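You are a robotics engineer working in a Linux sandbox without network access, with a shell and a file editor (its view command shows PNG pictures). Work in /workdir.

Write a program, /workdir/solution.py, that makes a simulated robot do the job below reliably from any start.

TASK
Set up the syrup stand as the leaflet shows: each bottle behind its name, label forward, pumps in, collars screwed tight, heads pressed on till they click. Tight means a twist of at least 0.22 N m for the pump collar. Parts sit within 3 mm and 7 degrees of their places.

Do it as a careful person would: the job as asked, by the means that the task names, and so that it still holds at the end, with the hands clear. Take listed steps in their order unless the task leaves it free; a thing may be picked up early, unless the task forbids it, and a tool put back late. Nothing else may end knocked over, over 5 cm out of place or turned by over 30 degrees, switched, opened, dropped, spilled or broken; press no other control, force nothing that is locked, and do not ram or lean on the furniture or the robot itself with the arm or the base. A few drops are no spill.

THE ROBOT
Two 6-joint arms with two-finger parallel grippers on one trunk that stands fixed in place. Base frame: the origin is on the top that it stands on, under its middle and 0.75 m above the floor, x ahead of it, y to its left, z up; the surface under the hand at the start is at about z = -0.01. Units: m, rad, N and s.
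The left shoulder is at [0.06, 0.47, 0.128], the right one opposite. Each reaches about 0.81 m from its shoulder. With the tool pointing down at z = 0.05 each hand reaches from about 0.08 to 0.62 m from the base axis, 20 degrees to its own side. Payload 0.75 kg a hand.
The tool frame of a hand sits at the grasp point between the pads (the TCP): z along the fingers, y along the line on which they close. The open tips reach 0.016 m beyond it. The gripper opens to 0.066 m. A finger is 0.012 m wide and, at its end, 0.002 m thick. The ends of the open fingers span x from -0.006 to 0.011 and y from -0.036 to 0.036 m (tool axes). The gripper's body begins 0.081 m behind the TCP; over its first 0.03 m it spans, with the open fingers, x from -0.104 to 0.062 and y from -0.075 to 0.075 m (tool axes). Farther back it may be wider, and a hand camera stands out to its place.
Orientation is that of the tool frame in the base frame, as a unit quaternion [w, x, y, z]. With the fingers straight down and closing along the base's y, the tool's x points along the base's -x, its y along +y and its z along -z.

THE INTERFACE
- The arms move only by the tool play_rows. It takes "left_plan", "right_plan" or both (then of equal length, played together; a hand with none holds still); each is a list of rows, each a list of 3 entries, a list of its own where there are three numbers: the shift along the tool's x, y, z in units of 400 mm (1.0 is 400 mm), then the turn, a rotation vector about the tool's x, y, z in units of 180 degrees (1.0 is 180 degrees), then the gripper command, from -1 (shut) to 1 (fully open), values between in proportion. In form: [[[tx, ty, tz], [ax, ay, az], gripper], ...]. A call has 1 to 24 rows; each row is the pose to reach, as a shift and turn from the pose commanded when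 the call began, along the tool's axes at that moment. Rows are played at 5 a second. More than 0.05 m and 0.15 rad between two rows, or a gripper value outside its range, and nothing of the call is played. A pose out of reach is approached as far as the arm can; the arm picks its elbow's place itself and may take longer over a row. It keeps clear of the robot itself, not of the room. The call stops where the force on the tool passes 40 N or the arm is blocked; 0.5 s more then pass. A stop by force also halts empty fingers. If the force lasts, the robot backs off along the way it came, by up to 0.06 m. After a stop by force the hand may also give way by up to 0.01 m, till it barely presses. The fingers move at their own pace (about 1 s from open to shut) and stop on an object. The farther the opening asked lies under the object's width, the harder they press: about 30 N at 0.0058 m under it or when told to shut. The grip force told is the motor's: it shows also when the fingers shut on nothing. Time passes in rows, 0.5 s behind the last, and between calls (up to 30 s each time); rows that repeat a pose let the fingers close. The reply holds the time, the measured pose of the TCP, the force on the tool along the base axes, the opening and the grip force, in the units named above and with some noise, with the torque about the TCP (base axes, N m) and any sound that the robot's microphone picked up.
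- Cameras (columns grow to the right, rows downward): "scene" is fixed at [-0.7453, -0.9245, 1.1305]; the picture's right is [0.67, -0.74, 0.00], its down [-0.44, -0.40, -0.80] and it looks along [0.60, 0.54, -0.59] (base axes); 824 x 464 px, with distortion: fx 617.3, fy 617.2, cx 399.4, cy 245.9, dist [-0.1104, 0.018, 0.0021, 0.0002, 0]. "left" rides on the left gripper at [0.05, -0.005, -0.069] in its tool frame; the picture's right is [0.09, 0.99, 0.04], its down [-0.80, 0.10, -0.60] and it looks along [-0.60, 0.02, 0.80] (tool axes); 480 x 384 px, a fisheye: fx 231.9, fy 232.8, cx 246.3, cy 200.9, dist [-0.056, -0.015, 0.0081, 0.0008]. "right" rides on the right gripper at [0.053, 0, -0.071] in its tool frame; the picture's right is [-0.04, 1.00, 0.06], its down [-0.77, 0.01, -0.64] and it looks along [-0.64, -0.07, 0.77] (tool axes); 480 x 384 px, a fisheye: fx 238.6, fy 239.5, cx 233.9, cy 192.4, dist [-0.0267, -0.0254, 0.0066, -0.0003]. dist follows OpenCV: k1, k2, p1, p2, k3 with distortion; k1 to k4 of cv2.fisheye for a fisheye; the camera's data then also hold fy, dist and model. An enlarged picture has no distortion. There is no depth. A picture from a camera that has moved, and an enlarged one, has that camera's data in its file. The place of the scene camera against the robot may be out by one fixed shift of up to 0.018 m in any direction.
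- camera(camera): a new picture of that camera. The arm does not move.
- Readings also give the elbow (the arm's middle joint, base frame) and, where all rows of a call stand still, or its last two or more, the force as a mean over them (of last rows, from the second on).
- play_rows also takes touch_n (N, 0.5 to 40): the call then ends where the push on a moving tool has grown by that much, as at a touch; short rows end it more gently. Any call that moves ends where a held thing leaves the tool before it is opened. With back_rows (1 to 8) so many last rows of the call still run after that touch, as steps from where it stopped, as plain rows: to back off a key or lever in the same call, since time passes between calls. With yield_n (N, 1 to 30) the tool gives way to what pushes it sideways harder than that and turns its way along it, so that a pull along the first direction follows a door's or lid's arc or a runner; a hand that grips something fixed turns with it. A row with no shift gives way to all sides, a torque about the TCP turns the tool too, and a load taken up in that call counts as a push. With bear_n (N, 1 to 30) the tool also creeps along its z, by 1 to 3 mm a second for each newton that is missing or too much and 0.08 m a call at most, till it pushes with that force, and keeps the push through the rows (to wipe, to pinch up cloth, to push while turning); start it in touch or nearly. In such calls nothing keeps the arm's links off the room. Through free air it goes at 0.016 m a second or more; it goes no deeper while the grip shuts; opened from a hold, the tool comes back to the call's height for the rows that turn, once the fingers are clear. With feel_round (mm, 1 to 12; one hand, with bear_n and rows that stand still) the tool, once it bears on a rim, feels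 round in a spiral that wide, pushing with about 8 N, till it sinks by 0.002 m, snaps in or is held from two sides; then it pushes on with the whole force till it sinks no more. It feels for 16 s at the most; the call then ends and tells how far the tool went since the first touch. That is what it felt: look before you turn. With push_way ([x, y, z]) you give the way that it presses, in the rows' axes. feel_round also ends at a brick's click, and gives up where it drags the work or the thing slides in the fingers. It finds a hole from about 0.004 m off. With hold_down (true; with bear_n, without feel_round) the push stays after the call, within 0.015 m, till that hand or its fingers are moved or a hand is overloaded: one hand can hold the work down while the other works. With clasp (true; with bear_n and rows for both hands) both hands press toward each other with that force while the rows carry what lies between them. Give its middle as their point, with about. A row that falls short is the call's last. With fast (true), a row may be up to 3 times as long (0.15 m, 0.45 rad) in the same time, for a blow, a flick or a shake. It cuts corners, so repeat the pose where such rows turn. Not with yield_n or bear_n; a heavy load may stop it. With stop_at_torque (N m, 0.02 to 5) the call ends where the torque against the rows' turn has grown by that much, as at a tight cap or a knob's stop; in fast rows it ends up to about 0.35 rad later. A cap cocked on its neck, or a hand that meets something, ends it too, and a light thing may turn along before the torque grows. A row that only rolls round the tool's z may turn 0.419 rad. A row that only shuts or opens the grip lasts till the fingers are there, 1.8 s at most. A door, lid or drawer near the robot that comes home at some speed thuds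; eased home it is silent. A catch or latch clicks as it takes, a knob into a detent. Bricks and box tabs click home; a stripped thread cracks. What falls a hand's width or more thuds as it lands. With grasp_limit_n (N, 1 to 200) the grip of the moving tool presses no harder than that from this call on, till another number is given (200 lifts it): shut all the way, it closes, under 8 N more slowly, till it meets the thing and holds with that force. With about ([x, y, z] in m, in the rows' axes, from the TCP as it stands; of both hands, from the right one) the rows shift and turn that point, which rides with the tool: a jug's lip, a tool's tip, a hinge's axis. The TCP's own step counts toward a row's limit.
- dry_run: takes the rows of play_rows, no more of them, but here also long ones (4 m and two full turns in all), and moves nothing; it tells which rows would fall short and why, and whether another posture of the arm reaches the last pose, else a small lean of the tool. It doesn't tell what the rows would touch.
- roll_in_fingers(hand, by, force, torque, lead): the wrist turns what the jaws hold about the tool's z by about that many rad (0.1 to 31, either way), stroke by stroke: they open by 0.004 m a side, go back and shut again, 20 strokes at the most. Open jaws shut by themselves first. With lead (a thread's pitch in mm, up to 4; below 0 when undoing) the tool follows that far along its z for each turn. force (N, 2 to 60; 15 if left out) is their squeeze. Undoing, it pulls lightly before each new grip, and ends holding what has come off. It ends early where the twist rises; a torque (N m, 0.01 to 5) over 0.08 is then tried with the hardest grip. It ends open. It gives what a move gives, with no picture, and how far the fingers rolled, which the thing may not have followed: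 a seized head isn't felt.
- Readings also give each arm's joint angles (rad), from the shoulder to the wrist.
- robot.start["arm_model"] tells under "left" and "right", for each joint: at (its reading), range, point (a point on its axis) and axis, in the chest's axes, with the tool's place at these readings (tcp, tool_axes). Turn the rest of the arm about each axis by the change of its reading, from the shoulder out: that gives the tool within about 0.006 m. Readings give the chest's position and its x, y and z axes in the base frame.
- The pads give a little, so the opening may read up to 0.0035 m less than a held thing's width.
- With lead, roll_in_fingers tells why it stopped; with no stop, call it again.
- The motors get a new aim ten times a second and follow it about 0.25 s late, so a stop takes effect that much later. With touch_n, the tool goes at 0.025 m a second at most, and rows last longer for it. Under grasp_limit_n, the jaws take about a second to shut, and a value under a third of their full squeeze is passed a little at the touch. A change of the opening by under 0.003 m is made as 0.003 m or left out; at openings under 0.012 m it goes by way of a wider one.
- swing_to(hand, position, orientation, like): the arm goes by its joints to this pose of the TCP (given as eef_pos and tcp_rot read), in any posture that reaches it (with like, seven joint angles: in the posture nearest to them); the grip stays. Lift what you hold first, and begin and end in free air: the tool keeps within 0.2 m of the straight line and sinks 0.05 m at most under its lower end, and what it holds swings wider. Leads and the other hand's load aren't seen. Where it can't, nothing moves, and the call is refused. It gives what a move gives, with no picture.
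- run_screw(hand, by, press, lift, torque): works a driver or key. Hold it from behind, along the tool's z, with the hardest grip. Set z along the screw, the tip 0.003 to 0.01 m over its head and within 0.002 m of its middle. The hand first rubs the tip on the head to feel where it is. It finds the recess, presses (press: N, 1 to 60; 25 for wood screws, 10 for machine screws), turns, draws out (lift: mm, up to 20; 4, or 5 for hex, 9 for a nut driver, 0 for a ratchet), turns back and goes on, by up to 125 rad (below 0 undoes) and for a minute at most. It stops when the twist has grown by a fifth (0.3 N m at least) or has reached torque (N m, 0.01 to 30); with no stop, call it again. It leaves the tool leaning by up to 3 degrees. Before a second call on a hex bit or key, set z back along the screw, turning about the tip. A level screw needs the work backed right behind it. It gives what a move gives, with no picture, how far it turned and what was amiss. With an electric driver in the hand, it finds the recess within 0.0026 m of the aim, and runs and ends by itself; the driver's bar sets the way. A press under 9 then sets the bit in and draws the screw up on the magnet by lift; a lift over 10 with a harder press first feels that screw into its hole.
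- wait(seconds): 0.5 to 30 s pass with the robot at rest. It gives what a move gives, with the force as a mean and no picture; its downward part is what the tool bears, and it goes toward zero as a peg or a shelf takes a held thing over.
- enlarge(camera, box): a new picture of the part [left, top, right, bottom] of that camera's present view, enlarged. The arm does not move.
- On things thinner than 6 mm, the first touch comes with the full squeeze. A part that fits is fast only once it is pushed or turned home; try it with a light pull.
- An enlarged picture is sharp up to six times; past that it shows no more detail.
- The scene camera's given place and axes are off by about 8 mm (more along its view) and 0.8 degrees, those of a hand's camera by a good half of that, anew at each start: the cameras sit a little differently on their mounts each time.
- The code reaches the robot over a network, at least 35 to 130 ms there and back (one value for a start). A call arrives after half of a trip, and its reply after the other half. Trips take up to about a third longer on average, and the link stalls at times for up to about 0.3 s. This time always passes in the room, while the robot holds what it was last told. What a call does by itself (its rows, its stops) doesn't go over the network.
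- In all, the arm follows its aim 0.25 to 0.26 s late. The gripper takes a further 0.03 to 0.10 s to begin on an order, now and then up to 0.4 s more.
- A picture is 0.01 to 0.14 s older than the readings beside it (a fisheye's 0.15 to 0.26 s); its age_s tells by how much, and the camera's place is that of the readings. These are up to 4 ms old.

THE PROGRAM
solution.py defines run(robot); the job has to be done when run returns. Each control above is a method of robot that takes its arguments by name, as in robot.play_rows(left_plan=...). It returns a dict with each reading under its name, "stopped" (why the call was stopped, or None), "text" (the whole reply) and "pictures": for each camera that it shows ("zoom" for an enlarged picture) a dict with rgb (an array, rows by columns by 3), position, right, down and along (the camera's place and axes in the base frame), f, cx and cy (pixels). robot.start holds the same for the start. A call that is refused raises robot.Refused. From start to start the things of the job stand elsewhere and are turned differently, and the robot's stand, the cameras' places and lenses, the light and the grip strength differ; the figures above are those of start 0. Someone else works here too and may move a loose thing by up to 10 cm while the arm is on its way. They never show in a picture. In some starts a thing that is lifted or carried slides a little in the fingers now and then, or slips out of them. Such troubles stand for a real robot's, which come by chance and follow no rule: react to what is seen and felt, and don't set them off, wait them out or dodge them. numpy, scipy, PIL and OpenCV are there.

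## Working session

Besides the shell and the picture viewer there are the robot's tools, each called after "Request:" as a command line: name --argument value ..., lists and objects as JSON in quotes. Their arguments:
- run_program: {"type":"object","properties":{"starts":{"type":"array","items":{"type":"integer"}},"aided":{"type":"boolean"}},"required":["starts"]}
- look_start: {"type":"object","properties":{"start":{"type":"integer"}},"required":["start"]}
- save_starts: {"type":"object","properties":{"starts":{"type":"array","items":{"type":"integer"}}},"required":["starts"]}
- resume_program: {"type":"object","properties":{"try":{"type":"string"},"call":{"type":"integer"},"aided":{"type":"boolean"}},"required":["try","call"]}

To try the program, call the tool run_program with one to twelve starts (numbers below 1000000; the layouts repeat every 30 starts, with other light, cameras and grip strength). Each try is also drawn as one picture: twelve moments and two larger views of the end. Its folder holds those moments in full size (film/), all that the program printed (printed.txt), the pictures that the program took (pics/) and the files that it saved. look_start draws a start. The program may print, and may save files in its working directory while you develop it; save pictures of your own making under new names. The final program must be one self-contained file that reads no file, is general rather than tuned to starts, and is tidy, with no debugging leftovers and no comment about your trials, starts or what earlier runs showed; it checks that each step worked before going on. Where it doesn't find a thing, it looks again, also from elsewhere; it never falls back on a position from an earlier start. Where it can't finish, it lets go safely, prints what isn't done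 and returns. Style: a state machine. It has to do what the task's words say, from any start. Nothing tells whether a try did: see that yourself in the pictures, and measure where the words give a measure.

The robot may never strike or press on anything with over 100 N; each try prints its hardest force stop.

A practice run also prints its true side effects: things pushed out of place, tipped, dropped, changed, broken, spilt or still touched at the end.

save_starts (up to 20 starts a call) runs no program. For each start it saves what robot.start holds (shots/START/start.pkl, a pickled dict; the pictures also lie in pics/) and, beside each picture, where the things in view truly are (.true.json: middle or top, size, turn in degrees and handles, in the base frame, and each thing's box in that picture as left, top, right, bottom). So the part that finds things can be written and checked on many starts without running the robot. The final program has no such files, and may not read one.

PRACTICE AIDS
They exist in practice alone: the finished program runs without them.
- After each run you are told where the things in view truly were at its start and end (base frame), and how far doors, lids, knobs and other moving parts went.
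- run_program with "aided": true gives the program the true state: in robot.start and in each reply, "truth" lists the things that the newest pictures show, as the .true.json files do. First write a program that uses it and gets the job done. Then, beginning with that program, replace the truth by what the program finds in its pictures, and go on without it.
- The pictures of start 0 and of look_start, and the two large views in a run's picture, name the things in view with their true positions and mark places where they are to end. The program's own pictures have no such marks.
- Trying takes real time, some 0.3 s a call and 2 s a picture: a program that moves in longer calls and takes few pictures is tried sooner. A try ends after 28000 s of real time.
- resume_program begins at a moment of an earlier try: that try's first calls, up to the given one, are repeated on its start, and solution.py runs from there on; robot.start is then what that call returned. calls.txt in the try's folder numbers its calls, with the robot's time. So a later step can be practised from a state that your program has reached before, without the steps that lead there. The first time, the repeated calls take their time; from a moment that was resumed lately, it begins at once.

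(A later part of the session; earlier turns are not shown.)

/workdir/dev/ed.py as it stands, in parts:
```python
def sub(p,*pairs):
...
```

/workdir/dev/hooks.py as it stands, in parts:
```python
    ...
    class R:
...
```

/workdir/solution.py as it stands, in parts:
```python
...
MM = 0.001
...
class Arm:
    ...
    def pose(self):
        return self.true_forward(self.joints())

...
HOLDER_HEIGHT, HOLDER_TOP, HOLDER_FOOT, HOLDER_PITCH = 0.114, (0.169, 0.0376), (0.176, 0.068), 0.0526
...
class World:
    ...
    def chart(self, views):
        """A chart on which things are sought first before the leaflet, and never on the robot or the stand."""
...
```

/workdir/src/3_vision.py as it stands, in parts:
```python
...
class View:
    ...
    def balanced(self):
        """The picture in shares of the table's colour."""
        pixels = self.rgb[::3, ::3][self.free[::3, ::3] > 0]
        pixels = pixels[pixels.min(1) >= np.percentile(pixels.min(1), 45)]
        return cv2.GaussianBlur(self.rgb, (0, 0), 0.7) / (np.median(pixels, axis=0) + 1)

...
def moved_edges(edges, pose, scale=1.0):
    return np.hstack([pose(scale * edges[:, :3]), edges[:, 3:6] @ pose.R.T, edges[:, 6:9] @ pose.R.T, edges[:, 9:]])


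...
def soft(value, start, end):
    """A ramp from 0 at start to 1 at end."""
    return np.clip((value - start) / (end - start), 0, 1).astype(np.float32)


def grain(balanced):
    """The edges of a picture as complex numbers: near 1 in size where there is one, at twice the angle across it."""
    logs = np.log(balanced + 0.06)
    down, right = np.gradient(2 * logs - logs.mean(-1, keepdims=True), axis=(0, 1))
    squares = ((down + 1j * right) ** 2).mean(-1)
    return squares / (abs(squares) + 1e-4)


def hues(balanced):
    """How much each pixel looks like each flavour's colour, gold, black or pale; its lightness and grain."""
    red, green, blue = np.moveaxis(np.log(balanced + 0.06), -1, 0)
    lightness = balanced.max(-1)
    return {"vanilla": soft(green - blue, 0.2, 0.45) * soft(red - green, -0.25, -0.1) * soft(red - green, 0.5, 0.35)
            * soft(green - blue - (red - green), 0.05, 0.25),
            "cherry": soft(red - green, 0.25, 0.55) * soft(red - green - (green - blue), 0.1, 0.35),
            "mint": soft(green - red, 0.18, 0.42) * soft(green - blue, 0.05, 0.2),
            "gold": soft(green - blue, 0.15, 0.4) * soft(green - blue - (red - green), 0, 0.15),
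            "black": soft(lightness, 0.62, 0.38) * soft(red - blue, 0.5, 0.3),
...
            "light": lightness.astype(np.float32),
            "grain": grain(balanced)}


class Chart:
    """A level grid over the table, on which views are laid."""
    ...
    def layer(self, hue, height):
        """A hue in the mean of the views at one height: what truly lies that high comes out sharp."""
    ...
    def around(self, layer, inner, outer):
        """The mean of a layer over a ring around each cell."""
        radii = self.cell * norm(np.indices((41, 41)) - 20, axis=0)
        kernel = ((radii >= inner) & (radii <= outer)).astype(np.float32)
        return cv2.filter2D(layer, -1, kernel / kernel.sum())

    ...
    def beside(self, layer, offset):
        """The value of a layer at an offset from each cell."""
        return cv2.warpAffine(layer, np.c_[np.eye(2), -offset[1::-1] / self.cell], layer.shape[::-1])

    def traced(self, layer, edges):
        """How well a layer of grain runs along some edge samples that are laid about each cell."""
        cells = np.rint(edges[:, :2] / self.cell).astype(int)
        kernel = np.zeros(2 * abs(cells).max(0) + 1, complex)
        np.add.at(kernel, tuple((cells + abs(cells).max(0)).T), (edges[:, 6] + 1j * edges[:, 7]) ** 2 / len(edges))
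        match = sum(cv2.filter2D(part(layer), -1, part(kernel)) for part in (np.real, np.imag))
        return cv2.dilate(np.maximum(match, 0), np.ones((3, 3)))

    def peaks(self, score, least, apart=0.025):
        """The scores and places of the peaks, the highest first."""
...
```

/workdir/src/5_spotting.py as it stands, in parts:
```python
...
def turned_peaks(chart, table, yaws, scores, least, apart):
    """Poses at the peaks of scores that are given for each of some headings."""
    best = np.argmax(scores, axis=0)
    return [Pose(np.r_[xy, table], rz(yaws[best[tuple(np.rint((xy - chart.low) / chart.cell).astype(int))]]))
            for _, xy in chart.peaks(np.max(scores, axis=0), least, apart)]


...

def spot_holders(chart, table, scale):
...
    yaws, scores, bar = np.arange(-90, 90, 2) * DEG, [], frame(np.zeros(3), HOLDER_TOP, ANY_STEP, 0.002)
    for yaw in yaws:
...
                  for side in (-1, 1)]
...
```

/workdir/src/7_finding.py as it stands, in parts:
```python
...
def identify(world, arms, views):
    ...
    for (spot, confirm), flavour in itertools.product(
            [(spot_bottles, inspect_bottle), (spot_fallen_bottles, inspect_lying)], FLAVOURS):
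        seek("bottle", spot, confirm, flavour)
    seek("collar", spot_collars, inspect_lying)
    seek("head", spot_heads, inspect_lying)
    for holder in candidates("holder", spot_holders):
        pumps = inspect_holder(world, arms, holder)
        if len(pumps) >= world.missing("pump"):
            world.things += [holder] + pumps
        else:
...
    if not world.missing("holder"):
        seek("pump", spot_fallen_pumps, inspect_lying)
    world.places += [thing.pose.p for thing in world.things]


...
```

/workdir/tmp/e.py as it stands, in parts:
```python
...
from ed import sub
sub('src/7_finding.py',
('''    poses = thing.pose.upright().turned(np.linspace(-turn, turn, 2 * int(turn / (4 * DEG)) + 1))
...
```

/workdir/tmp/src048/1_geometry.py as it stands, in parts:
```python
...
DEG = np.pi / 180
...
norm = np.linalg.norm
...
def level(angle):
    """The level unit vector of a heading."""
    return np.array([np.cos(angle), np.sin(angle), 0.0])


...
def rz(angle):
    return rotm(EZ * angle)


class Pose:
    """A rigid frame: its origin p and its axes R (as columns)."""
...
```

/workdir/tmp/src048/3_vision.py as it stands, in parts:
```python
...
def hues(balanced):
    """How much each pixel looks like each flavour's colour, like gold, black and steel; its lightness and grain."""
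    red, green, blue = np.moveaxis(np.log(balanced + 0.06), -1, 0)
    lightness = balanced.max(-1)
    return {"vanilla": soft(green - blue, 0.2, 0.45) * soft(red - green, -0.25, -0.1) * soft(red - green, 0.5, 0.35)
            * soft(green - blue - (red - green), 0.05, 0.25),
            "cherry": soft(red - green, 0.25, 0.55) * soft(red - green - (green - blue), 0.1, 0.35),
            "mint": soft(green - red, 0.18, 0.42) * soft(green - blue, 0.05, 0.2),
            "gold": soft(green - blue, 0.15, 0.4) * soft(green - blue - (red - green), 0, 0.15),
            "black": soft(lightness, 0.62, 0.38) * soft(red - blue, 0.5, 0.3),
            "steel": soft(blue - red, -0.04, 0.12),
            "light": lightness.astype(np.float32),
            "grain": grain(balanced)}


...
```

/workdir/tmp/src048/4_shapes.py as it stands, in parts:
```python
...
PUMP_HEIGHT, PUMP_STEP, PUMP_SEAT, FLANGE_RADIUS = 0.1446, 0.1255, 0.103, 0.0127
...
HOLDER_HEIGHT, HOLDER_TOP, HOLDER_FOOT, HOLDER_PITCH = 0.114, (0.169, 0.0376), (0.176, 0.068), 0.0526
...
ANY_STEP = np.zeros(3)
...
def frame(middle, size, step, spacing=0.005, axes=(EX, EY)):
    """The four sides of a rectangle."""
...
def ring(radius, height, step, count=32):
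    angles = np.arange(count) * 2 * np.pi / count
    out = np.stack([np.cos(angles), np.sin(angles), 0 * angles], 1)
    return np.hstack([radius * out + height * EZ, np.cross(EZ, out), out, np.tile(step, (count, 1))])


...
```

```bash
cd /workdir && cat > tmp/g8.py <<'E'
import sys;sys.path.insert(0,'dev')
from sol import *
from multiprocessing import Pool
cv2.setNumThreads(1)
D=pickle.load(open('tmp/tops.pkl','rb'))
def one(key):
    d=D[key];ch=Chart([]);ch.likely=d['likely'].astype(float);k=d['scale'];im=d['im'].astype(float);H=hues(im);edges=H['grain']
    logs=np.log(im+.06).astype(np.float32)
    pale=soft(im.min(-1),.4,.65)*soft(logs.max(-1)-logs.min(-1),.4,.2)
    steel=ch.around(logs[...,2]-logs[...,0],0,.009);pale=ch.around(pale,0,.012)
    flange=ch.traced(edges,ring(k*FLANGE_RADIUS,0,ANY_STEP,48));bar=frame(np.zeros(3),HOLDER_TOP,ANY_STEP,.002);S={};yaws=np.arange(-90,90,2)*DEG
    for yaw in yaws:
        places=np.outer([-1.43,-1,-.5,0,.5,1,1.43],k*HOLDER_PITCH*level(yaw))
        row=np.array([ch.beside(steel,p) for p in places]);warm=np.clip(np.vstack([row[:-1:2]-row[1::2],row[2::2]-row[1::2]]),-.03,.03).mean(0)/.03
        F=np.array([ch.beside(flange,p) for p in places[1::2]]);P=np.min([ch.beside(pale,p) for p in places[1::2]],axis=0)
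        s=[ch.traced(edges,moved_edges(bar[x*bar[:,1]>0],Pose(R=rz(yaw)),k)) for x in(-1,1)];sm=np.minimum(*s)
        for name,v in dict(mean=F.mean(0)*sm,min=F.min(0)*sm,prod=F.prod(0)*sm,prodP=F.prod(0)*sm*P,minP=F.min(0)*sm*P,allP=F.prod(0)*s[0]*s[1]*P,absW=F.prod(0)*s[0]*s[1]*P*(.3+abs(warm)),sumP=F.prod(0)*(s[0]+s[1])*P).items(): S.setdefault(name,[]).append(v.astype(np.float32))
    o={}
    for name,v in S.items():
        M=np.max(v,axis=0);pk=ch.peaks(M,0,.03);ps=turned_peaks(ch,0,yaws,v,0,.03)
        e=[max(norm(d['P']-p([x*k*HOLDER_PITCH,0,0])[:2],axis=1).min() for x in(-1,0,1)) for p in ps];good=[i for i,x in enumerate(e) if x<.015]
        o[name]=(good[0],pk[good[0]][0]/max(s for i,(s,_) in enumerate(pk) if i not in good),pk[good[0]][0],e[good[0]]) if good else (99,0,0,1)
    return o
with Pool(2) as p: R=p.map(one,list(D))
for name in R[0]:
    X=np.array([r[name] for r in R]);print(name,'ranks',np.bincount(np.minimum(X[:,0],6).astype(int)),'margin',np.percentile(X[:,1],[0,5,25,50]),'score*1e3',np.percentile(X[:,2]*1e3,[0,5,50]),'err',X[:,3].max().round(3),[list(D)[i] for i in np.argsort(X[:,1])[:3]])
E
timeout 575 python3 tmp/g8.py
```

```text
mean ranks [54] margin [1.08 1.12 1.32 1.65] score*1e3 [294.61 349.22 476.6 ] err 0.015 [('80', 0), ('39', 0), ('126', 0)]
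min ranks [53  1] margin [0.93 1.06 1.39 1.76] score*1e3 [269.85 283.04 413.74] err 0.014 [('80', 0), ('39', 0), ('126', 0)]
prod ranks [49  3  0  1  1] margin [0.48 0.71 1.55 3.12] score*1e3 [ 79.61 106.88 293.75] err 0.015 [('50', 0), ('35', 0), ('80', 0)]
prodP ranks [53  1] margin [0.85 1.34 1.92 3.16] score*1e3 [ 78.33 105.   293.54] err 0.015 [('53', 0), ('100', 0), ('35', 0)]
minP ranks [54] margin [1.05 1.19 1.55 1.89] score*1e3 [267.13 281.37 409.12] err 0.012 [('126', 0), ('50', 0), ('56', 0)]
allP ranks [54] margin [1.71 2.28 3.12 4.51] score*1e3 [ 59.75  79.88 204.5 ] err 0.013 [('99', 0), ('32', 0), ('53', 0)]
absW ranks [54] margin [1.71 2.06 3.63 5.35] score*1e3 [ 60.13  91.8  264.06] err 0.013 [('99', 0), ('95', 0), ('32', 0)]
sumP ranks [52  2] margin [0.87 1.15 1.78 3.09] score*1e3 [181.8  223.3  655.65] err 0.015 [('100', 0), ('53', 0), ('35', 0)]
```

```bash
cd /workdir && python3 - <<'E'
import sys; sys.path.insert(0,'dev')
from ed import sub
sub('src/5_spotting.py',(("def spot_holders",None),'''def spot_holders(chart, table, scale):
    """Poses of the holder: a straight bar with the round, pale flanges of three pumps on it."""
    pale, edges = (chart.layer(hue, table + scale * HOLDER_HEIGHT + 3 * MM) for hue in ("pale", "grain"))
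    pale, flange = chart.around(pale, 0, 0.012), chart.traced(edges, ring(scale * FLANGE_RADIUS, 0, ANY_STEP, 48))
    yaws, scores, bar = np.arange(-90, 90, 2) * DEG, [], frame(np.zeros(3), HOLDER_TOP, ANY_STEP, 0.002)
    for yaw in yaws:
        places = np.outer([-1, 0, 1], scale * HOLDER_PITCH * level(yaw))
        signs = [chart.beside(flange, place) for place in places]
        signs += [np.min([chart.beside(pale, place) for place in places], axis=0)]
        signs += [chart.traced(edges, moved_edges(bar[side * bar[:, 1] > 0], Pose(R=rz(yaw)), scale))
                  for side in (-1, 1)]
        scores.append(np.prod(signs, axis=0).astype(np.float32))
    return turned_peaks(chart, table, yaws, scores, 0.005, 0.03)


'''))
sub('src/3_vision.py',
('''"steel": soft(blue - red, -0.04, 0.12),''','''"pale": soft(balanced.min(-1), 0.4, 0.65) * soft(np.ptp([red, green, blue], axis=0), 0.4, 0.2),'''),
("like gold, black and steel; its lightness and grain.","gold, black or pale; its lightness and grain."))
sub('src/7_finding.py',
("""            world.things += [holder] + pumps
""","""            world.things += [holder] + pumps
        else:
            world.false_leads[spot_holders].append(holder.pose.p)
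"""))
E
cat > tmp/g9.py <<'E'
import sys;sys.path.insert(0,'dev')
from sol import *
from multiprocessing import Pool
cv2.setNumThreads(1)
D=pickle.load(open('tmp/tops.pkl','rb'))
def one(key):
    d=D[key];ch=Chart([]);ch.likely=d['likely'].astype(float);k=d['scale'];ch.layers[d['table']+k*HOLDER_HEIGHT+3*MM]=hues(d['im'].astype(float))
    p=spot_holders(ch,d['table'],k)[0];return round(max(norm(d['P']-p([x*k*HOLDER_PITCH,0,0])[:2],axis=1).min() for x in(-1,0,1))*1e3)
with Pool(2) as p: print(p.map(one,list(D)))
E
python3 tmp/g9.py; ./mk && python3 dev/lint.py && grep -n -i steel solution.py; cp solution.py tmp/final_050.py; rm -rf tmp/src050; cp -r src tmp/src050
```

```text
[3, 5, 5, 4, 2, 7, 4, 1, 7, 11, 2, 9, 6, 7, 8, 2, 7, 2, 7, 4, 5, 6, 6, 8, 7, 3, 13, 5, 11, 5, 4, 2, 7, 7, 2, 3, 7, 9, 2, 5, 8, 6, 8, 7, 5, 8, 4, 2, 5, 4, 10, 6, 5, 5]
2352 solution.py
unused []
undefined []
```

Request:
run_program --starts '[147,154,155,157,158,159,160,161,162,163,164,165]'

```text
start 147: the program ran to its end; ended at 1255 s after 716 calls; force stops 0; side effects: none; picture: runs/050_start147/film.png
truly, at the start (base frame, m): vanilla syrup bottle middle [0.31, 0.031, 0.056], turned -89.0 degrees; syrup pump middle [0.322, -0.466, 0.083], turned 135.0 degrees; cherry syrup bottle middle [0.36, 0.144, 0.056], turned 103.0 degrees; syrup pump middle [0.376, -0.464, 0.083], turned -159.0 degrees; mint syrup bottle middle [0.455, 0.081, 0.056], turned -68.0 degrees; syrup pump middle [0.43, -0.461, 0.083], turned -5.0 degrees; pump collar middle [0.202, -0.153, 0.004], turned -52.0 degrees; pump head middle [0.287, -0.257, 0.006], turned -107.0 degrees; pump collar middle [0.289, -0.084, 0.004], turned -133.0 degrees; pump head middle [0.292, -0.316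, 0.006], turned -81.0 degrees; pump collar middle [0.263, -0.147, 0.004], turned -81.0 degrees; pump head middle [0.445, -0.33, 0.006], turned -89.0 degrees; bean hopper middle [0.373, 0.408, 0.022], turned -96.0 degrees; coffee grinder base middle [0.304, 0.53, 0.073], turned -82.0 degrees; rubber bellows middle [0.274, 0.397, 0.013], turned -95.0 degrees; finger guard middle [0.407, 0.324, 0.009], turned -89.0 degrees
truly, at the end (base frame, m): vanilla syrup bottle middle [0.425, -0.063, 0.066], turned -85.0 degrees; syrup pump middle [0.425, -0.062, 0.095], turned 135.0 degrees; cherry syrup bottle middle [0.435, -0.144, 0.066], turned -86.0 degrees; syrup pump middle [0.435, -0.144, 0.095], turned -174.0 degrees; mint syrup bottle middle [0.444, -0.224, 0.066], turned -86.0 degrees; syrup pump middle [0.444, -0.224, 0.095], turned -65.0 degrees; pump collar middle [0.425, -0.063, 0.123], turned 177.0 degrees; pump head middle [0.41, -0.064, 0.17], turned -84.0 degrees; pump collar middle [0.444, -0.224, 0.123], turned 16.0 degrees; pump head middle [0.42, -0.145, 0.171], turned -84.0 degrees; pump collar middle [0.435, -0.144, 0.123], turned 83.0 degrees; pump head middle [0.429, -0.226, 0.17], turned -83.0 degrees; pump holder middle [0.376, -0.464, 0.055], turned 3.0 degrees; rubber bellows middle [0.274, 0.397, 0.013], turned -95.0 degrees; coffee grinder base middle [0.304, 0.53, 0.073], turned -82.0 degrees; copper grounds spout middle [0.185, 0.357, 0.014], turned -136.0 degrees
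The syrup stand is set up.

start 154: the program ran to its end; ended at 1257 s after 724 calls; force stops 0; side effects: none; picture: runs/050_start154/film.png
truly, at the start (base frame, m): vanilla syrup bottle middle [0.313, 0.184, 0.053], turned -32.0 degrees; syrup pump middle [0.358, -0.399, 0.079], turned -163.0 degrees; cherry syrup bottle middle [0.487, 0.154, 0.053], turned -105.0 degrees; syrup pump middle [0.411, -0.395, 0.079], turned -2.0 degrees; mint syrup bottle middle [0.35, 0.305, 0.053], turned -113.0 degrees; syrup pump middle [0.464, -0.391, 0.079], turned -35.0 degrees; pump collar middle [0.206, 0.023, 0.002], turned -88.0 degrees; pump head middle [0.291, -0.12, 0.005], turned -85.0 degrees; pump collar middle [0.298, 0.024, 0.002], turned -122.0 degrees; pump head middle [0.244, -0.195, 0.005], turned -64.0 degrees; pump collar middle [0.247, -0.075, 0.002], turned -110.0 degrees; pump head middle [0.148, -0.089, 0.005], turned -128.0 degrees; pump holder middle [0.411, -0.395, 0.052], turned 4.0 degrees; syrup stand middle [0.399, -0.071, 0.01], turned -92.0 degrees; syrup stand leaflet middle [0.614, -0.077, 0.127], turned -93.0 degrees; wooden hopper lid middle [0.33, 0.394, 0.004], turned -87.0 degrees
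truly, at the end (base frame, m): vanilla syrup bottle middle [0.41, 0.007, 0.063], turned -93.0 degrees; syrup pump middle [0.41, 0.007, 0.091], turned 164.0 degrees; cherry syrup bottle middle [0.407, -0.071, 0.063], turned -94.0 degrees; syrup pump middle [0.407, -0.071, 0.091], turned 19.0 degrees; mint syrup bottle middle [0.404, -0.151, 0.063], turned -94.0 degrees; syrup pump middle [0.404, -0.151, 0.091], turned -73.0 degrees; pump collar middle [0.41, 0.007, 0.119], turned -129.0 degrees; pump head middle [0.392, -0.071, 0.165], turned -92.0 degrees; pump collar middle [0.404, -0.151, 0.119], turned 149.0 degrees; pump head middle [0.389, -0.151, 0.165], turned -92.0 degrees; pump collar middle [0.407, -0.071, 0.119], turned -170.0 degrees; pump head middle [0.395, 0.008, 0.165], turned -92.0 degrees; copper grounds spout middle [0.286, 0.455, 0.013], turned -37.0 degrees; timer knob middle [0.234, 0.406, 0.003], turned -109.0 degrees; wooden hopper lid middle [0.33, 0.394, 0.004], turned -87.0 degrees; rubber bellows middle [0.346, 0.486, 0.011], turned -93.0 degrees
The syrup stand is set up.

start 155: the program ran to its end; ended at 1269 s after 731 calls; force stops 0; side effects: none; picture: runs/050_start155/film.png
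truly, at the start (base frame, m): vanilla syrup bottle middle [0.39, 0.275, 0.054], turned 166.0 degrees; syrup pump middle [0.027, -0.296, 0.079], turned 148.0 degrees; cherry syrup bottle middle [0.327, 0.156, 0.054], turned -106.0 degrees; syrup pump middle [0.076, -0.312, 0.079], turned -92.0 degrees; mint syrup bottle middle [0.188, 0.146, 0.054], turned -119.0 degrees; syrup pump middle [0.124, -0.329, 0.079], turned -15.0 degrees; pump collar middle [0.242, 0.064, 0.005], turned -107.0 degrees; pump head middle [0.132, -0.072, 0.007], turned -98.0 degrees; pump collar middle [0.194, 0.012, 0.005], turned -115.0 degrees; pump head middle [0.168, -0.13, 0.007], turned -121.0 degrees; pump collar middle [0.156, -0.021, 0.005], turned -118.0 degrees; pump head middle [0.103, -0.104, 0.007], turned -137.0 degrees; syrup stand middle [0.295, -0.065, 0.012], turned -105.0 degrees; syrup stand leaflet middle [0.48, -0.101, 0.129], turned -112.0 degrees; finger guard middle [0.457, 0.345, 0.01], turned -154.0 degrees; pump holder middle [0.076, -0.312, 0.053], turned -18.0 degrees
truly, at the end (base frame, m): vanilla syrup bottle middle [0.322, 0.008, 0.063], turned -106.0 degrees; syrup pump middle [0.323, 0.007, 0.09], turned -150.0 degrees; cherry syrup bottle middle [0.303, -0.067, 0.063], turned -106.0 degrees; mint syrup bottle middle [0.283, -0.141, 0.063], turned -105.0 degrees; syrup pump middle [0.283, -0.142, 0.09], turned -97.0 degrees; pump collar middle [0.283, -0.141, 0.118], turned -133.0 degrees; pump head middle [0.29, -0.064, 0.162], turned -104.0 degrees; pump collar middle [0.303, -0.067, 0.117], turned -142.0 degrees; pump head middle [0.309, 0.011, 0.162], turned -107.0 degrees; pump collar middle [0.322, 0.008, 0.117], turned -178.0 degrees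; pump head middle [0.269, -0.138, 0.162], turned -105.0 degrees; wooden hopper lid middle [0.307, 0.414, 0.007], turned -128.0 degrees; timer knob middle [0.231, 0.419, 0.005], turned -137.0 degrees; copper grounds spout middle [0.233, 0.533, 0.015], turned -54.0 degrees; rubber bellows middle [0.365, 0.485, 0.014], turned -105.0 degrees; pump holder middle [0.075, -0.312, 0.053], turned -19.0 degrees
Setback: the stand is not where it was.
The syrup stand is set up.

start 157: the program ran to its end; ended at 1262 s after 748 calls; force stops 0; side effects: none; picture: runs/050_start157/film.png
truly, at the start (base frame, m): vanilla syrup bottle middle [0.463, 0.366, 0.05], turned -10.0 degrees; syrup pump middle [0.11, -0.307, 0.076], turned -87.0 degrees; cherry syrup bottle middle [0.378, 0.231, 0.05], turned -118.0 degrees; syrup pump middle [0.161, -0.297, 0.076], turned 25.0 degrees; mint syrup bottle middle [0.352, 0.139, 0.05], turned -70.0 degrees; syrup pump middle [0.213, -0.288, 0.076], turned -71.0 degrees; pump collar middle [0.161, 0.103, 0.0], turned -126.0 degrees; pump head middle [0.172, -0.047, 0.002], turned -124.0 degrees; pump collar middle [0.221, 0.082, 0.0], turned 124.0 degrees; pump head middle [0.26, -0.18, 0.002], turned -115.0 degrees; pump collar middle [0.189, 0.006, 0.0], turned -71.0 degrees; pump head middle [0.198, -0.164, 0.002], turned 54.0 degrees; syrup stand middle [0.336, -0.037, 0.007], turned -112.0 degrees; pump holder middle [0.161, -0.297, 0.049], turned 11.0 degrees; syrup stand leaflet middle [0.532, -0.042, 0.125], turned -104.0 degrees; wooden hopper lid middle [0.359, 0.386, 0.002], turned -54.0 degrees
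truly, at the end (base frame, m): vanilla syrup bottle middle [0.373, 0.034, 0.06], turned -113.0 degrees; syrup pump middle [0.345, -0.039, 0.087], turned -119.0 degrees; cherry syrup bottle middle [0.345, -0.039, 0.06], turned -113.0 degrees; syrup pump middle [0.315, -0.112, 0.087], turned -22.0 degrees; mint syrup bottle middle [0.315, -0.111, 0.06], turned -113.0 degrees; pump collar middle [0.373, 0.034, 0.115], turned 17.0 degrees; pump head middle [0.36, 0.039, 0.16], turned -112.0 degrees; pump collar middle [0.315, -0.111, 0.115], turned -76.0 degrees; pump head middle [0.302, -0.107, 0.16], turned -111.0 degrees; pump collar middle [0.345, -0.039, 0.115], turned 119.0 degrees; pump head middle [0.332, -0.034, 0.162], turned -112.0 degrees; copper grounds spout middle [0.288, 0.484, 0.012], turned -95.0 degrees; timer knob middle [0.237, 0.439, 0.001], turned -138.0 degrees; pump holder middle [0.161, -0.297, 0.049], turned 10.0 degrees; wooden hopper lid middle [0.359, 0.386, 0.002], turned -54.0 degrees; rubber bellows middle [0.389, 0.499, 0.008], turned -67.0 degrees
The syrup stand is set up.

start 158: the program ran to its end; ended at 2021 s after 1071 calls; force stops 0; side effects: none; picture: runs/050_start158/film.png
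truly, at the start (base frame, m): vanilla syrup bottle middle [0.337, 0.137, 0.056], turned 146.0 degrees; syrup pump middle [0.318, -0.417, 0.081], turned 27.0 degrees; cherry syrup bottle middle [0.45, 0.076, 0.056], turned -121.0 degrees; syrup pump middle [0.365, -0.395, 0.081], turned 161.0 degrees; mint syrup bottle middle [0.177, 0.197, 0.056], turned -118.0 degrees; syrup pump middle [0.411, -0.372, 0.081], turned 154.0 degrees; pump collar middle [0.178, 0.008, 0.007], turned -104.0 degrees; pump head middle [0.255, -0.144, 0.009], turned 43.0 degrees; pump collar middle [0.294, 0.054, 0.007], turned -122.0 degrees; pump head middle [0.156, -0.167, 0.009], turned -57.0 degrees; pump collar middle [0.203, -0.114, 0.007], turned -77.0 degrees; pump head middle [0.202, -0.29, 0.009], turned -115.0 degrees; pump holder middle [0.365, -0.395, 0.055], turned 26.0 degrees; rubber bellows middle [0.374, 0.416, 0.015], turned -141.0 degrees; bean hopper middle [0.484, 0.439, 0.024], turned -151.0 degrees; coffee grinder base middle [0.445, 0.583, 0.082], turned -100.0 degrees
truly, at the end (base frame, m): vanilla syrup bottle middle [0.374, -0.024, 0.065], turned -100.0 degrees; syrup pump middle [0.374, -0.024, 0.092], turned 18.0 degrees; cherry syrup bottle middle [0.362, -0.1, 0.065], turned -102.0 degrees; syrup pump middle [0.361, -0.1, 0.092], turned 111.0 degrees; mint syrup bottle middle [0.348, -0.177, 0.065], turned -102.0 degrees; syrup pump middle [0.347, -0.177, 0.092], turned 71.0 degrees; pump collar middle [0.374, -0.024, 0.12], turned -154.0 degrees; pump head middle [0.337, -0.168, 0.165], turned -129.0 degrees; pump collar middle [0.348, -0.177, 0.12], turned 102.0 degrees; pump head middle [0.347, -0.097, 0.164], turned -100.0 degrees; pump collar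 middle [0.362, -0.1, 0.12], turned 173.0 degrees; pump head middle [0.36, -0.021, 0.164], turned -100.0 degrees; copper grounds spout middle [0.287, 0.474, 0.019], turned -55.0 degrees; pump holder middle [0.365, -0.395, 0.055], turned 26.0 degrees; timer knob middle [0.23, 0.388, 0.008], turned -143.0 degrees; rubber bellows middle [0.374, 0.416, 0.015], turned -141.0 degrees
Setback: the collar is not where it was.
Setback: the head doesn't sit right.
Setback: the head doesn't sit right.
Setback: the head doesn't sit right.
Setback: the head is not seen in its place.
Setback: no head can be brought to its place.
Setback: no head can be brought to its place.
Not done: head 3. Last trouble: no head can be brought to its place.

start 159: the program ran to its end; ended at 1272 s after 721 calls; force stops 0; side effects: none; picture: runs/050_start159/film.png
truly, at the start (base frame, m): vanilla syrup bottle middle [0.223, 0.15, 0.051], turned -75.0 degrees; syrup pump middle [0.277, -0.358, 0.076], turned 76.0 degrees; cherry syrup bottle middle [0.382, 0.115, 0.051], turned -24.0 degrees; syrup pump middle [0.319, -0.388, 0.076], turned 135.0 degrees; mint syrup bottle middle [0.375, 0.242, 0.051], turned 6.0 degrees; syrup pump middle [0.362, -0.418, 0.076], turned -57.0 degrees; pump collar middle [0.301, 0.138, 0.001], turned -122.0 degrees; pump head middle [0.216, -0.023, 0.003], turned -93.0 degrees; pump collar middle [0.29, -0.006, 0.001], turned -71.0 degrees; pump head middle [0.325, -0.269, 0.003], turned -90.0 degrees; pump collar middle [0.293, 0.065, 0.001], turned -53.0 degrees; pump head middle [0.215, -0.155, 0.003], turned -116.0 degrees; syrup stand middle [0.375, -0.071, 0.008], turned -94.0 degrees; syrup stand leaflet middle [0.573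, -0.134, 0.125], turned -90.0 degrees; pump holder middle [0.319, -0.388, 0.05], turned -35.0 degrees; wooden hopper lid middle [0.317, 0.362, 0.003], turned -112.0 degrees
truly, at the end (base frame, m): vanilla syrup bottle middle [0.388, 0.006, 0.06], turned -94.0 degrees; syrup pump middle [0.388, 0.006, 0.087], turned 151.0 degrees; cherry syrup bottle middle [0.384, -0.072, 0.06], turned -96.0 degrees; syrup pump middle [0.384, -0.072, 0.087], turned -178.0 degrees; mint syrup bottle middle [0.378, -0.15, 0.06], turned -96.0 degrees; syrup pump middle [0.378, -0.15, 0.087], turned -76.0 degrees; pump collar middle [0.378, -0.15, 0.115], turned 20.0 degrees; pump head middle [0.374, 0.007, 0.16], turned -95.0 degrees; pump collar middle [0.384, -0.072, 0.115], turned 123.0 degrees; pump head middle [0.364, -0.149, 0.16], turned -94.0 degrees; pump collar middle [0.388, 0.006, 0.115], turned 78.0 degrees; pump head middle [0.37, -0.071, 0.161], turned -94.0 degrees; pump holder middle [0.32, -0.388, 0.05], turned -36.0 degrees; rubber bellows middle [0.326, 0.463, 0.01], turned -110.0 degrees; timer knob middle [0.216, 0.437, 0.001], turned -85.0 degrees; copper grounds spout middle [0.299, 0.531, 0.011], turned -98.0 degrees
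The syrup stand is set up.

start 160: the program ran to its end; ended at 1286 s after 742 calls; force stops 0; side effects: none; picture: runs/050_start160/film.png
truly, at the start (base frame, m): vanilla syrup bottle middle [0.266, 0.166, 0.054], turned -114.0 degrees; syrup pump middle [0.009, -0.269, 0.08], turned 6.0 degrees; cherry syrup bottle middle [0.243, 0.259, 0.054], turned 4.0 degrees; syrup pump middle [0.061, -0.276, 0.08], turned 145.0 degrees; mint syrup bottle middle [0.344, 0.153, 0.054], turned -74.0 degrees; syrup pump middle [0.112, -0.282, 0.08], turned 171.0 degrees; pump collar middle [0.207, 0.098, 0.005], turned -81.0 degrees; pump head middle [0.22, -0.215, 0.007], turned -151.0 degrees; pump collar middle [0.181, 0.036, 0.005], turned -127.0 degrees; pump head middle [0.136, -0.122, 0.007], turned -85.0 degrees; pump collar middle [0.141, 0.004, 0.005], turned -144.0 degrees; pump head middle [0.101, -0.159, 0.007], turned -121.0 degrees; syrup stand leaflet middle [0.511, -0.002, 0.129], turned -109.0 degrees; syrup stand middle [0.296, -0.055, 0.012], turned -109.0 degrees; pump holder middle [0.061, -0.276, 0.053], turned -7.0 degrees; finger guard middle [0.417, 0.363, 0.01], turned -133.0 degrees
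truly, at the end (base frame, m): vanilla syrup bottle middle [0.329, 0.016, 0.064], turned -110.0 degrees; syrup pump middle [0.329, 0.016, 0.091], turned 23.0 degrees; cherry syrup bottle middle [0.304, -0.058, 0.064], turned -111.0 degrees; syrup pump middle [0.304, -0.058, 0.091], turned 145.0 degrees; mint syrup bottle middle [0.279, -0.131, 0.064], turned -111.0 degrees; syrup pump middle [0.279, -0.132, 0.091], turned 127.0 degrees; pump collar middle [0.304, -0.058, 0.118], turned 25.0 degrees; pump head middle [0.266, -0.128, 0.163], turned -107.0 degrees; pump collar middle [0.279, -0.131, 0.118], turned -6.0 degrees; pump head middle [0.316, 0.02, 0.163], turned -108.0 degrees; pump collar middle [0.329, 0.016, 0.118], turned -74.0 degrees; pump head middle [0.291, -0.054, 0.164], turned -107.0 degrees; timer knob middle [0.246, 0.465, 0.005], turned -123.0 degrees; wooden hopper lid middle [0.326, 0.414, 0.007], turned -77.0 degrees; copper grounds spout middle [0.309, 0.547, 0.016], turned -85.0 degrees; rubber bellows middle [0.368, 0.49, 0.015], turned -105.0 degrees
The syrup stand is set up.

start 161: the program ran to its end; ended at 1396 s after 794 calls; force stops 0; side effects: none; picture: runs/050_start161/film.png
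truly, at the start (base frame, m): vanilla syrup bottle middle [0.377, 0.014, 0.058], turned 103.0 degrees; syrup pump middle [0.398, -0.436, 0.084], turned 106.0 degrees; cherry syrup bottle middle [0.326, 0.091, 0.058], turned -101.0 degrees; syrup pump middle [0.446, -0.461, 0.084], turned 41.0 degrees; mint syrup bottle middle [0.471, 0.061, 0.058], turned -63.0 degrees; syrup pump middle [0.494, -0.486, 0.084], turned 116.0 degrees; pump collar middle [0.218, -0.125, 0.006], turned -67.0 degrees; pump head middle [0.265, -0.231, 0.008], turned -72.0 degrees; pump collar middle [0.232, -0.187, 0.006], turned 17.0 degrees; pump head middle [0.316, -0.28, 0.008], turned -84.0 degrees; pump collar middle [0.278, -0.138, 0.006], turned -9.0 degrees; pump head middle [0.436, -0.355, 0.008], turned 166.0 degrees; coffee grinder base middle [0.301, 0.542, 0.079], turned -89.0 degrees; bean hopper middle [0.364, 0.38, 0.023], turned -99.0 degrees; rubber bellows middle [0.282, 0.362, 0.015], turned -96.0 degrees; finger guard middle [0.398, 0.295, 0.012], turned -83.0 degrees
truly, at the end (base frame, m): vanilla syrup bottle middle [0.412, -0.092, 0.067], turned -77.0 degrees; cherry syrup bottle middle [0.431, -0.171, 0.067], turned -79.0 degrees; syrup pump middle [0.43, -0.171, 0.096], turned 46.0 degrees; mint syrup bottle middle [0.449, -0.25, 0.067], turned -79.0 degrees; syrup pump middle [0.45, -0.25, 0.096], turned 92.0 degrees; pump collar middle [0.412, -0.092, 0.125], turned 162.0 degrees; pump head middle [0.416, -0.174, 0.172], turned -76.0 degrees; pump collar middle [0.449, -0.25, 0.125], turned -108.0 degrees; pump head middle [0.397, -0.096, 0.172], turned -76.0 degrees; pump collar middle [0.431, -0.171, 0.125], turned -154.0 degrees; pump head middle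 [0.435, -0.253, 0.172], turned -79.0 degrees; rubber bellows middle [0.282, 0.362, 0.015], turned -96.0 degrees; coffee grinder base middle [0.301, 0.542, 0.079], turned -89.0 degrees; copper grounds spout middle [0.169, 0.329, 0.017], turned -94.0 degrees; bean hopper middle [0.364, 0.38, 0.023], turned -99.0 degrees; pump holder middle [0.446, -0.461, 0.057], turned -28.0 degrees
Setback: the head is not where it was.
The syrup stand is set up.

start 162: the program ran to its end; ended at 1209 s after 681 calls; force stops 0; side effects: none; picture: runs/050_start162/film.png
truly, at the start (base frame, m): vanilla syrup bottle middle [0.356, 0.121, 0.056], turned -55.0 degrees; syrup pump middle [0.335, -0.381, 0.081], turned -42.0 degrees; cherry syrup bottle middle [0.159, -0.083, 0.056], turned -125.0 degrees; syrup pump middle [0.382, -0.402, 0.081], turned 22.0 degrees; mint syrup bottle middle [0.363, -0.006, 0.056], turned -117.0 degrees; syrup pump middle [0.428, -0.423, 0.081], turned 132.0 degrees; pump collar middle [0.171, -0.283, 0.008], turned -76.0 degrees; pump head middle [0.27, -0.238, 0.01], turned -89.0 degrees; pump collar middle [0.272, -0.113, 0.008], turned -102.0 degrees; pump head middle [0.26, -0.034, 0.01], turned 4.0 degrees; pump collar middle [0.227, -0.208, 0.008], turned -102.0 degrees; pump head middle [0.191, -0.349, 0.01], turned -128.0 degrees; pump holder middle [0.382, -0.402, 0.055], turned -24.0 degrees; coffee grinder base middle [0.417, 0.523, 0.075], turned -131.0 degrees; copper grounds spout middle [0.307, 0.451, 0.018], turned -107.0 degrees; rubber bellows middle [0.381, 0.383, 0.017], turned -88.0 degrees
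truly, at the end (base frame, m): vanilla syrup bottle middle [0.395, -0.104, 0.066], turned -94.0 degrees; syrup pump middle [0.395, -0.104, 0.092], turned -30.0 degrees; cherry syrup bottle middle [0.39, -0.18, 0.066], turned -93.0 degrees; syrup pump middle [0.39, -0.18, 0.092], turned 6.0 degrees; mint syrup bottle middle [0.388, -0.256, 0.066], turned -95.0 degrees; syrup pump middle [0.389, -0.256, 0.092], turned 92.0 degrees; pump collar middle [0.395, -0.104, 0.119], turned -36.0 degrees; pump head middle [0.376, -0.179, 0.163], turned -92.0 degrees; pump collar middle [0.388, -0.256, 0.119], turned 160.0 degrees; pump head middle [0.381, -0.103, 0.163], turned -93.0 degrees; pump collar middle [0.39, -0.18, 0.119], turned 167.0 degrees; pump head middle [0.375, -0.255, 0.164], turned -92.0 degrees; copper grounds spout middle [0.307, 0.451, 0.018], turned -107.0 degrees; pump holder middle [0.382, -0.402, 0.055], turned -25.0 degrees; timer knob middle [0.245, 0.339, 0.008], turned -126.0 degrees; rubber bellows middle [0.381, 0.383, 0.017], turned -88.0 degrees
The syrup stand is set up.

start 163: the program ran to its end; ended at 1249 s after 735 calls; force stops 0; side effects: none; picture: runs/050_start163/film.png
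truly, at the start (base frame, m): vanilla syrup bottle middle [0.36, 0.304, 0.048], turned -92.0 degrees; syrup pump middle [0.307, -0.209, 0.073], turned 114.0 degrees; cherry syrup bottle middle [0.273, 0.38, 0.048], turned 1.0 degrees; syrup pump middle [0.359, -0.203, 0.073], turned -7.0 degrees; mint syrup bottle middle [0.271, 0.281, 0.048], turned -64.0 degrees; syrup pump middle [0.41, -0.197, 0.073], turned -113.0 degrees; pump collar middle [0.299, 0.178, -0.001], turned -40.0 degrees; pump head middle [0.242, -0.028, 0.001], turned -52.0 degrees; pump collar middle [0.349, 0.226, -0.001], turned -57.0 degrees; pump head middle [0.211, 0.02, 0.001], turned -82.0 degrees; pump collar middle [0.264, 0.075, -0.001], turned -60.0 degrees; pump head middle [0.339, -0.107, 0.001], turned -60.0 degrees; syrup stand middle [0.398, 0.062, 0.006], turned -84.0 degrees; pump holder middle [0.359, -0.203, 0.047], turned 6.0 degrees; syrup stand leaflet middle [0.584, 0.088, 0.124], turned -91.0 degrees; finger guard middle [0.387, 0.478, 0.006], turned -124.0 degrees
truly, at the end (base frame, m): vanilla syrup bottle middle [0.398, 0.14, 0.057], turned -84.0 degrees; syrup pump middle [0.406, 0.063, 0.085], turned 154.0 degrees; cherry syrup bottle middle [0.406, 0.063, 0.057], turned -83.0 degrees; syrup pump middle [0.414, -0.013, 0.085], turned 23.0 degrees; mint syrup bottle middle [0.414, -0.013, 0.057], turned -84.0 degrees; syrup pump middle [0.398, 0.14, 0.085], turned -158.0 degrees; pump collar middle [0.406, 0.063, 0.112], turned -95.0 degrees; pump head middle [0.392, 0.062, 0.157], turned -84.0 degrees; pump collar middle [0.414, -0.013, 0.112], turned 53.0 degrees; pump head middle [0.384, 0.138, 0.156], turned -83.0 degrees; pump collar middle [0.398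, 0.14, 0.112], turned -116.0 degrees; pump head middle [0.4, -0.015, 0.156], turned -84.0 degrees; timer knob middle [0.209, 0.504, 0.0], turned -95.0 degrees; wooden hopper lid middle [0.309, 0.521, 0.001], turned -55.0 degrees; finger guard middle [0.387, 0.478, 0.006], turned -124.0 degrees; red tin middle [0.288, -0.595, 0.006], turned -103.0 degrees
The syrup stand is set up.

start 164: the program ran to its end; ended at 1219 s after 731 calls; force stops 0; side effects: none; picture: runs/050_start164/film.png
truly, at the start (base frame, m): vanilla syrup bottle middle [0.279, 0.323, 0.051], turned -82.0 degrees; syrup pump middle [0.292, -0.367, 0.077], turned 6.0 degrees; cherry syrup bottle middle [0.413, 0.114, 0.051], turned -105.0 degrees; syrup pump middle [0.343, -0.35, 0.077], turned -60.0 degrees; mint syrup bottle middle [0.222, 0.125, 0.051], turned -81.0 degrees; syrup pump middle [0.395, -0.334, 0.077], turned -30.0 degrees; pump collar middle [0.208, 0.034, -0.001], turned -95.0 degrees; pump head middle [0.274, -0.004, 0.001], turned 17.0 degrees; pump collar middle [0.195, -0.217, -0.001], turned 103.0 degrees; pump head middle [0.23, -0.149, 0.001], turned -91.0 degrees; pump collar middle [0.284, -0.064, -0.001], turned -109.0 degrees; pump head middle [0.309, -0.256, 0.001], turned -175.0 degrees; pump holder middle [0.343, -0.35, 0.05], turned 18.0 degrees; syrup stand middle [0.393, -0.078, 0.007], turned -98.0 degrees; syrup stand leaflet middle [0.581, -0.067, 0.123], turned -99.0 degrees; wooden hopper lid middle [0.376, 0.355, 0.001], turned -65.0 degrees
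truly, at the end (base frame, m): vanilla syrup bottle middle [0.412, 0.001, 0.06], turned -98.0 degrees; syrup pump middle [0.413, 0.001, 0.089], turned 41.0 degrees; cherry syrup bottle middle [0.402, -0.078, 0.06], turned -99.0 degrees; syrup pump middle [0.403, -0.078, 0.089], turned -74.0 degrees; mint syrup bottle middle [0.391, -0.158, 0.06], turned -100.0 degrees; syrup pump middle [0.391, -0.158, 0.089], turned -103.0 degrees; pump collar middle [0.412, 0.001, 0.117], turned 11.0 degrees; pump head middle [0.376, -0.156, 0.164], turned -98.0 degrees; pump collar middle [0.402, -0.078, 0.117], turned -85.0 degrees; pump head middle [0.388, -0.076, 0.164], turned -98.0 degrees; pump collar middle [0.391, -0.158, 0.117], turned 0.0 degrees; pump head middle [0.398, 0.003, 0.164], turned -98.0 degrees; pump holder middle [0.344, -0.35, 0.05], turned 18.0 degrees; copper grounds spout middle [0.298, 0.494, 0.012], turned -94.0 degrees; timer knob middle [0.349, 0.444, 0.0], turned -153.0 degrees; wooden hopper lid middle [0.376, 0.355, 0.001], turned -65.0 degrees
The syrup stand is set up.

start 165: the program ran to its end; ended at 1365 s after 822 calls; force stops 0; side effects: none; picture: runs/050_start165/film.png
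truly, at the start (base frame, m): vanilla syrup bottle middle [0.286, 0.268, 0.056], turned 66.0 degrees; syrup pump middle [0.215, -0.253, 0.082], turned -27.0 degrees; cherry syrup bottle middle [0.395, 0.342, 0.056], turned -107.0 degrees; syrup pump middle [0.266, -0.236, 0.082], turned -131.0 degrees; mint syrup bottle middle [0.365, 0.212, 0.056], turned -106.0 degrees; syrup pump middle [0.317, -0.219, 0.082], turned -95.0 degrees; pump collar middle [0.218, 0.076, 0.005], turned 67.0 degrees; pump head middle [0.42, -0.13, 0.007], turned -81.0 degrees; pump collar middle [0.298, -0.046, 0.005], turned -64.0 degrees; pump head middle [0.231, -0.144, 0.007], turned 20.0 degrees; pump collar middle [0.3, 0.085, 0.005], turned -73.0 degrees; pump head middle [0.263, 0.139, 0.007], turned 16.0 degrees; pump holder middle [0.266, -0.236, 0.055], turned 18.0 degrees; syrup stand middle [0.396, 0.039, 0.012], turned -86.0 degrees; syrup stand leaflet middle [0.609, -0.015, 0.129], turned -82.0 degrees; wooden hopper lid middle [0.291, 0.455, 0.007], turned -82.0 degrees
truly, at the end (base frame, m): vanilla syrup bottle middle [0.398, 0.12, 0.066], turned -87.0 degrees; syrup pump middle [0.404, 0.041, 0.094], turned 17.0 degrees; cherry syrup bottle middle [0.404, 0.041, 0.066], turned -87.0 degrees; syrup pump middle [0.409, -0.04, 0.094], turned -132.0 degrees; mint syrup bottle middle [0.409, -0.04, 0.066], turned -88.0 degrees; syrup pump middle [0.398, 0.12, 0.094], turned 157.0 degrees; pump collar middle [0.398, 0.12, 0.122], turned -122.0 degrees; pump head middle [0.389, 0.04, 0.169], turned -86.0 degrees; pump collar middle [0.409, -0.04, 0.122], turned -150.0 degrees; pump head middle [0.395, -0.041, 0.169], turned -86.0 degrees; pump collar middle [0.404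, 0.041, 0.122], turned 128.0 degrees; pump head middle [0.383, 0.119, 0.169], turned -85.0 degrees; copper grounds spout middle [0.244, 0.521, 0.015], turned -129.0 degrees; wooden hopper lid middle [0.291, 0.455, 0.007], turned -82.0 degrees; pump holder middle [0.266, -0.235, 0.055], turned 18.0 degrees; finger guard middle [0.38, 0.468, 0.01], turned -138.0 degrees
Setback: the head is not where it was.
The syrup stand is set up.
```

```bash
cd /workdir; cat runs/050_start158/printed.txt | cut -c1-220; cat tmp/w1.py; ls runs/050_start158/pics | wc -l
```

```text
Setback: the collar is not where it was.
Setback: the head doesn't sit right.
Setback: the head doesn't sit right.
Setback: the head doesn't sit right.
Setback: the head is not seen in its place.
Setback: no head can be brought to its place.
Setback: no head can be brought to its place.
Not done: head 3. Last trouble: no head can be brought to its place.
import sys,glob,numpy as np,cv2
from PIL import Image
rows=[]
for spec in sys.argv[1:]:
    r,n=spec.split(':');n=int(n)
    C=[l.split() for l in open(f'runs/{r}/calls.txt')];P=[int(c[0]) for c in C if c[3] in('camera','enlarge')]
    F=sorted(glob.glob(f'runs/{r}/pics/*.png'),key=lambda f:int(f.split('/')[-1].split('_')[0]))[-len(P):]
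    i=min(range(len(P)),key=lambda k:abs(P[k]-n));t=[]
    for k in range(i-3,i+2):
        c=cv2.resize(np.array(Image.open(F[k]).convert('RGB')),(256,256));c=(c*(235/np.percentile(c,98))).clip(0,255).astype(np.uint8)
        cv2.putText(c,f'{r[9:]} {P[k]}',(4,18),0,.55,(255,0,0),2);t.append(c)
    rows.append(np.hstack(t))
Image.fromarray(np.vstack(rows)).save('tmp/a.png')
554
```

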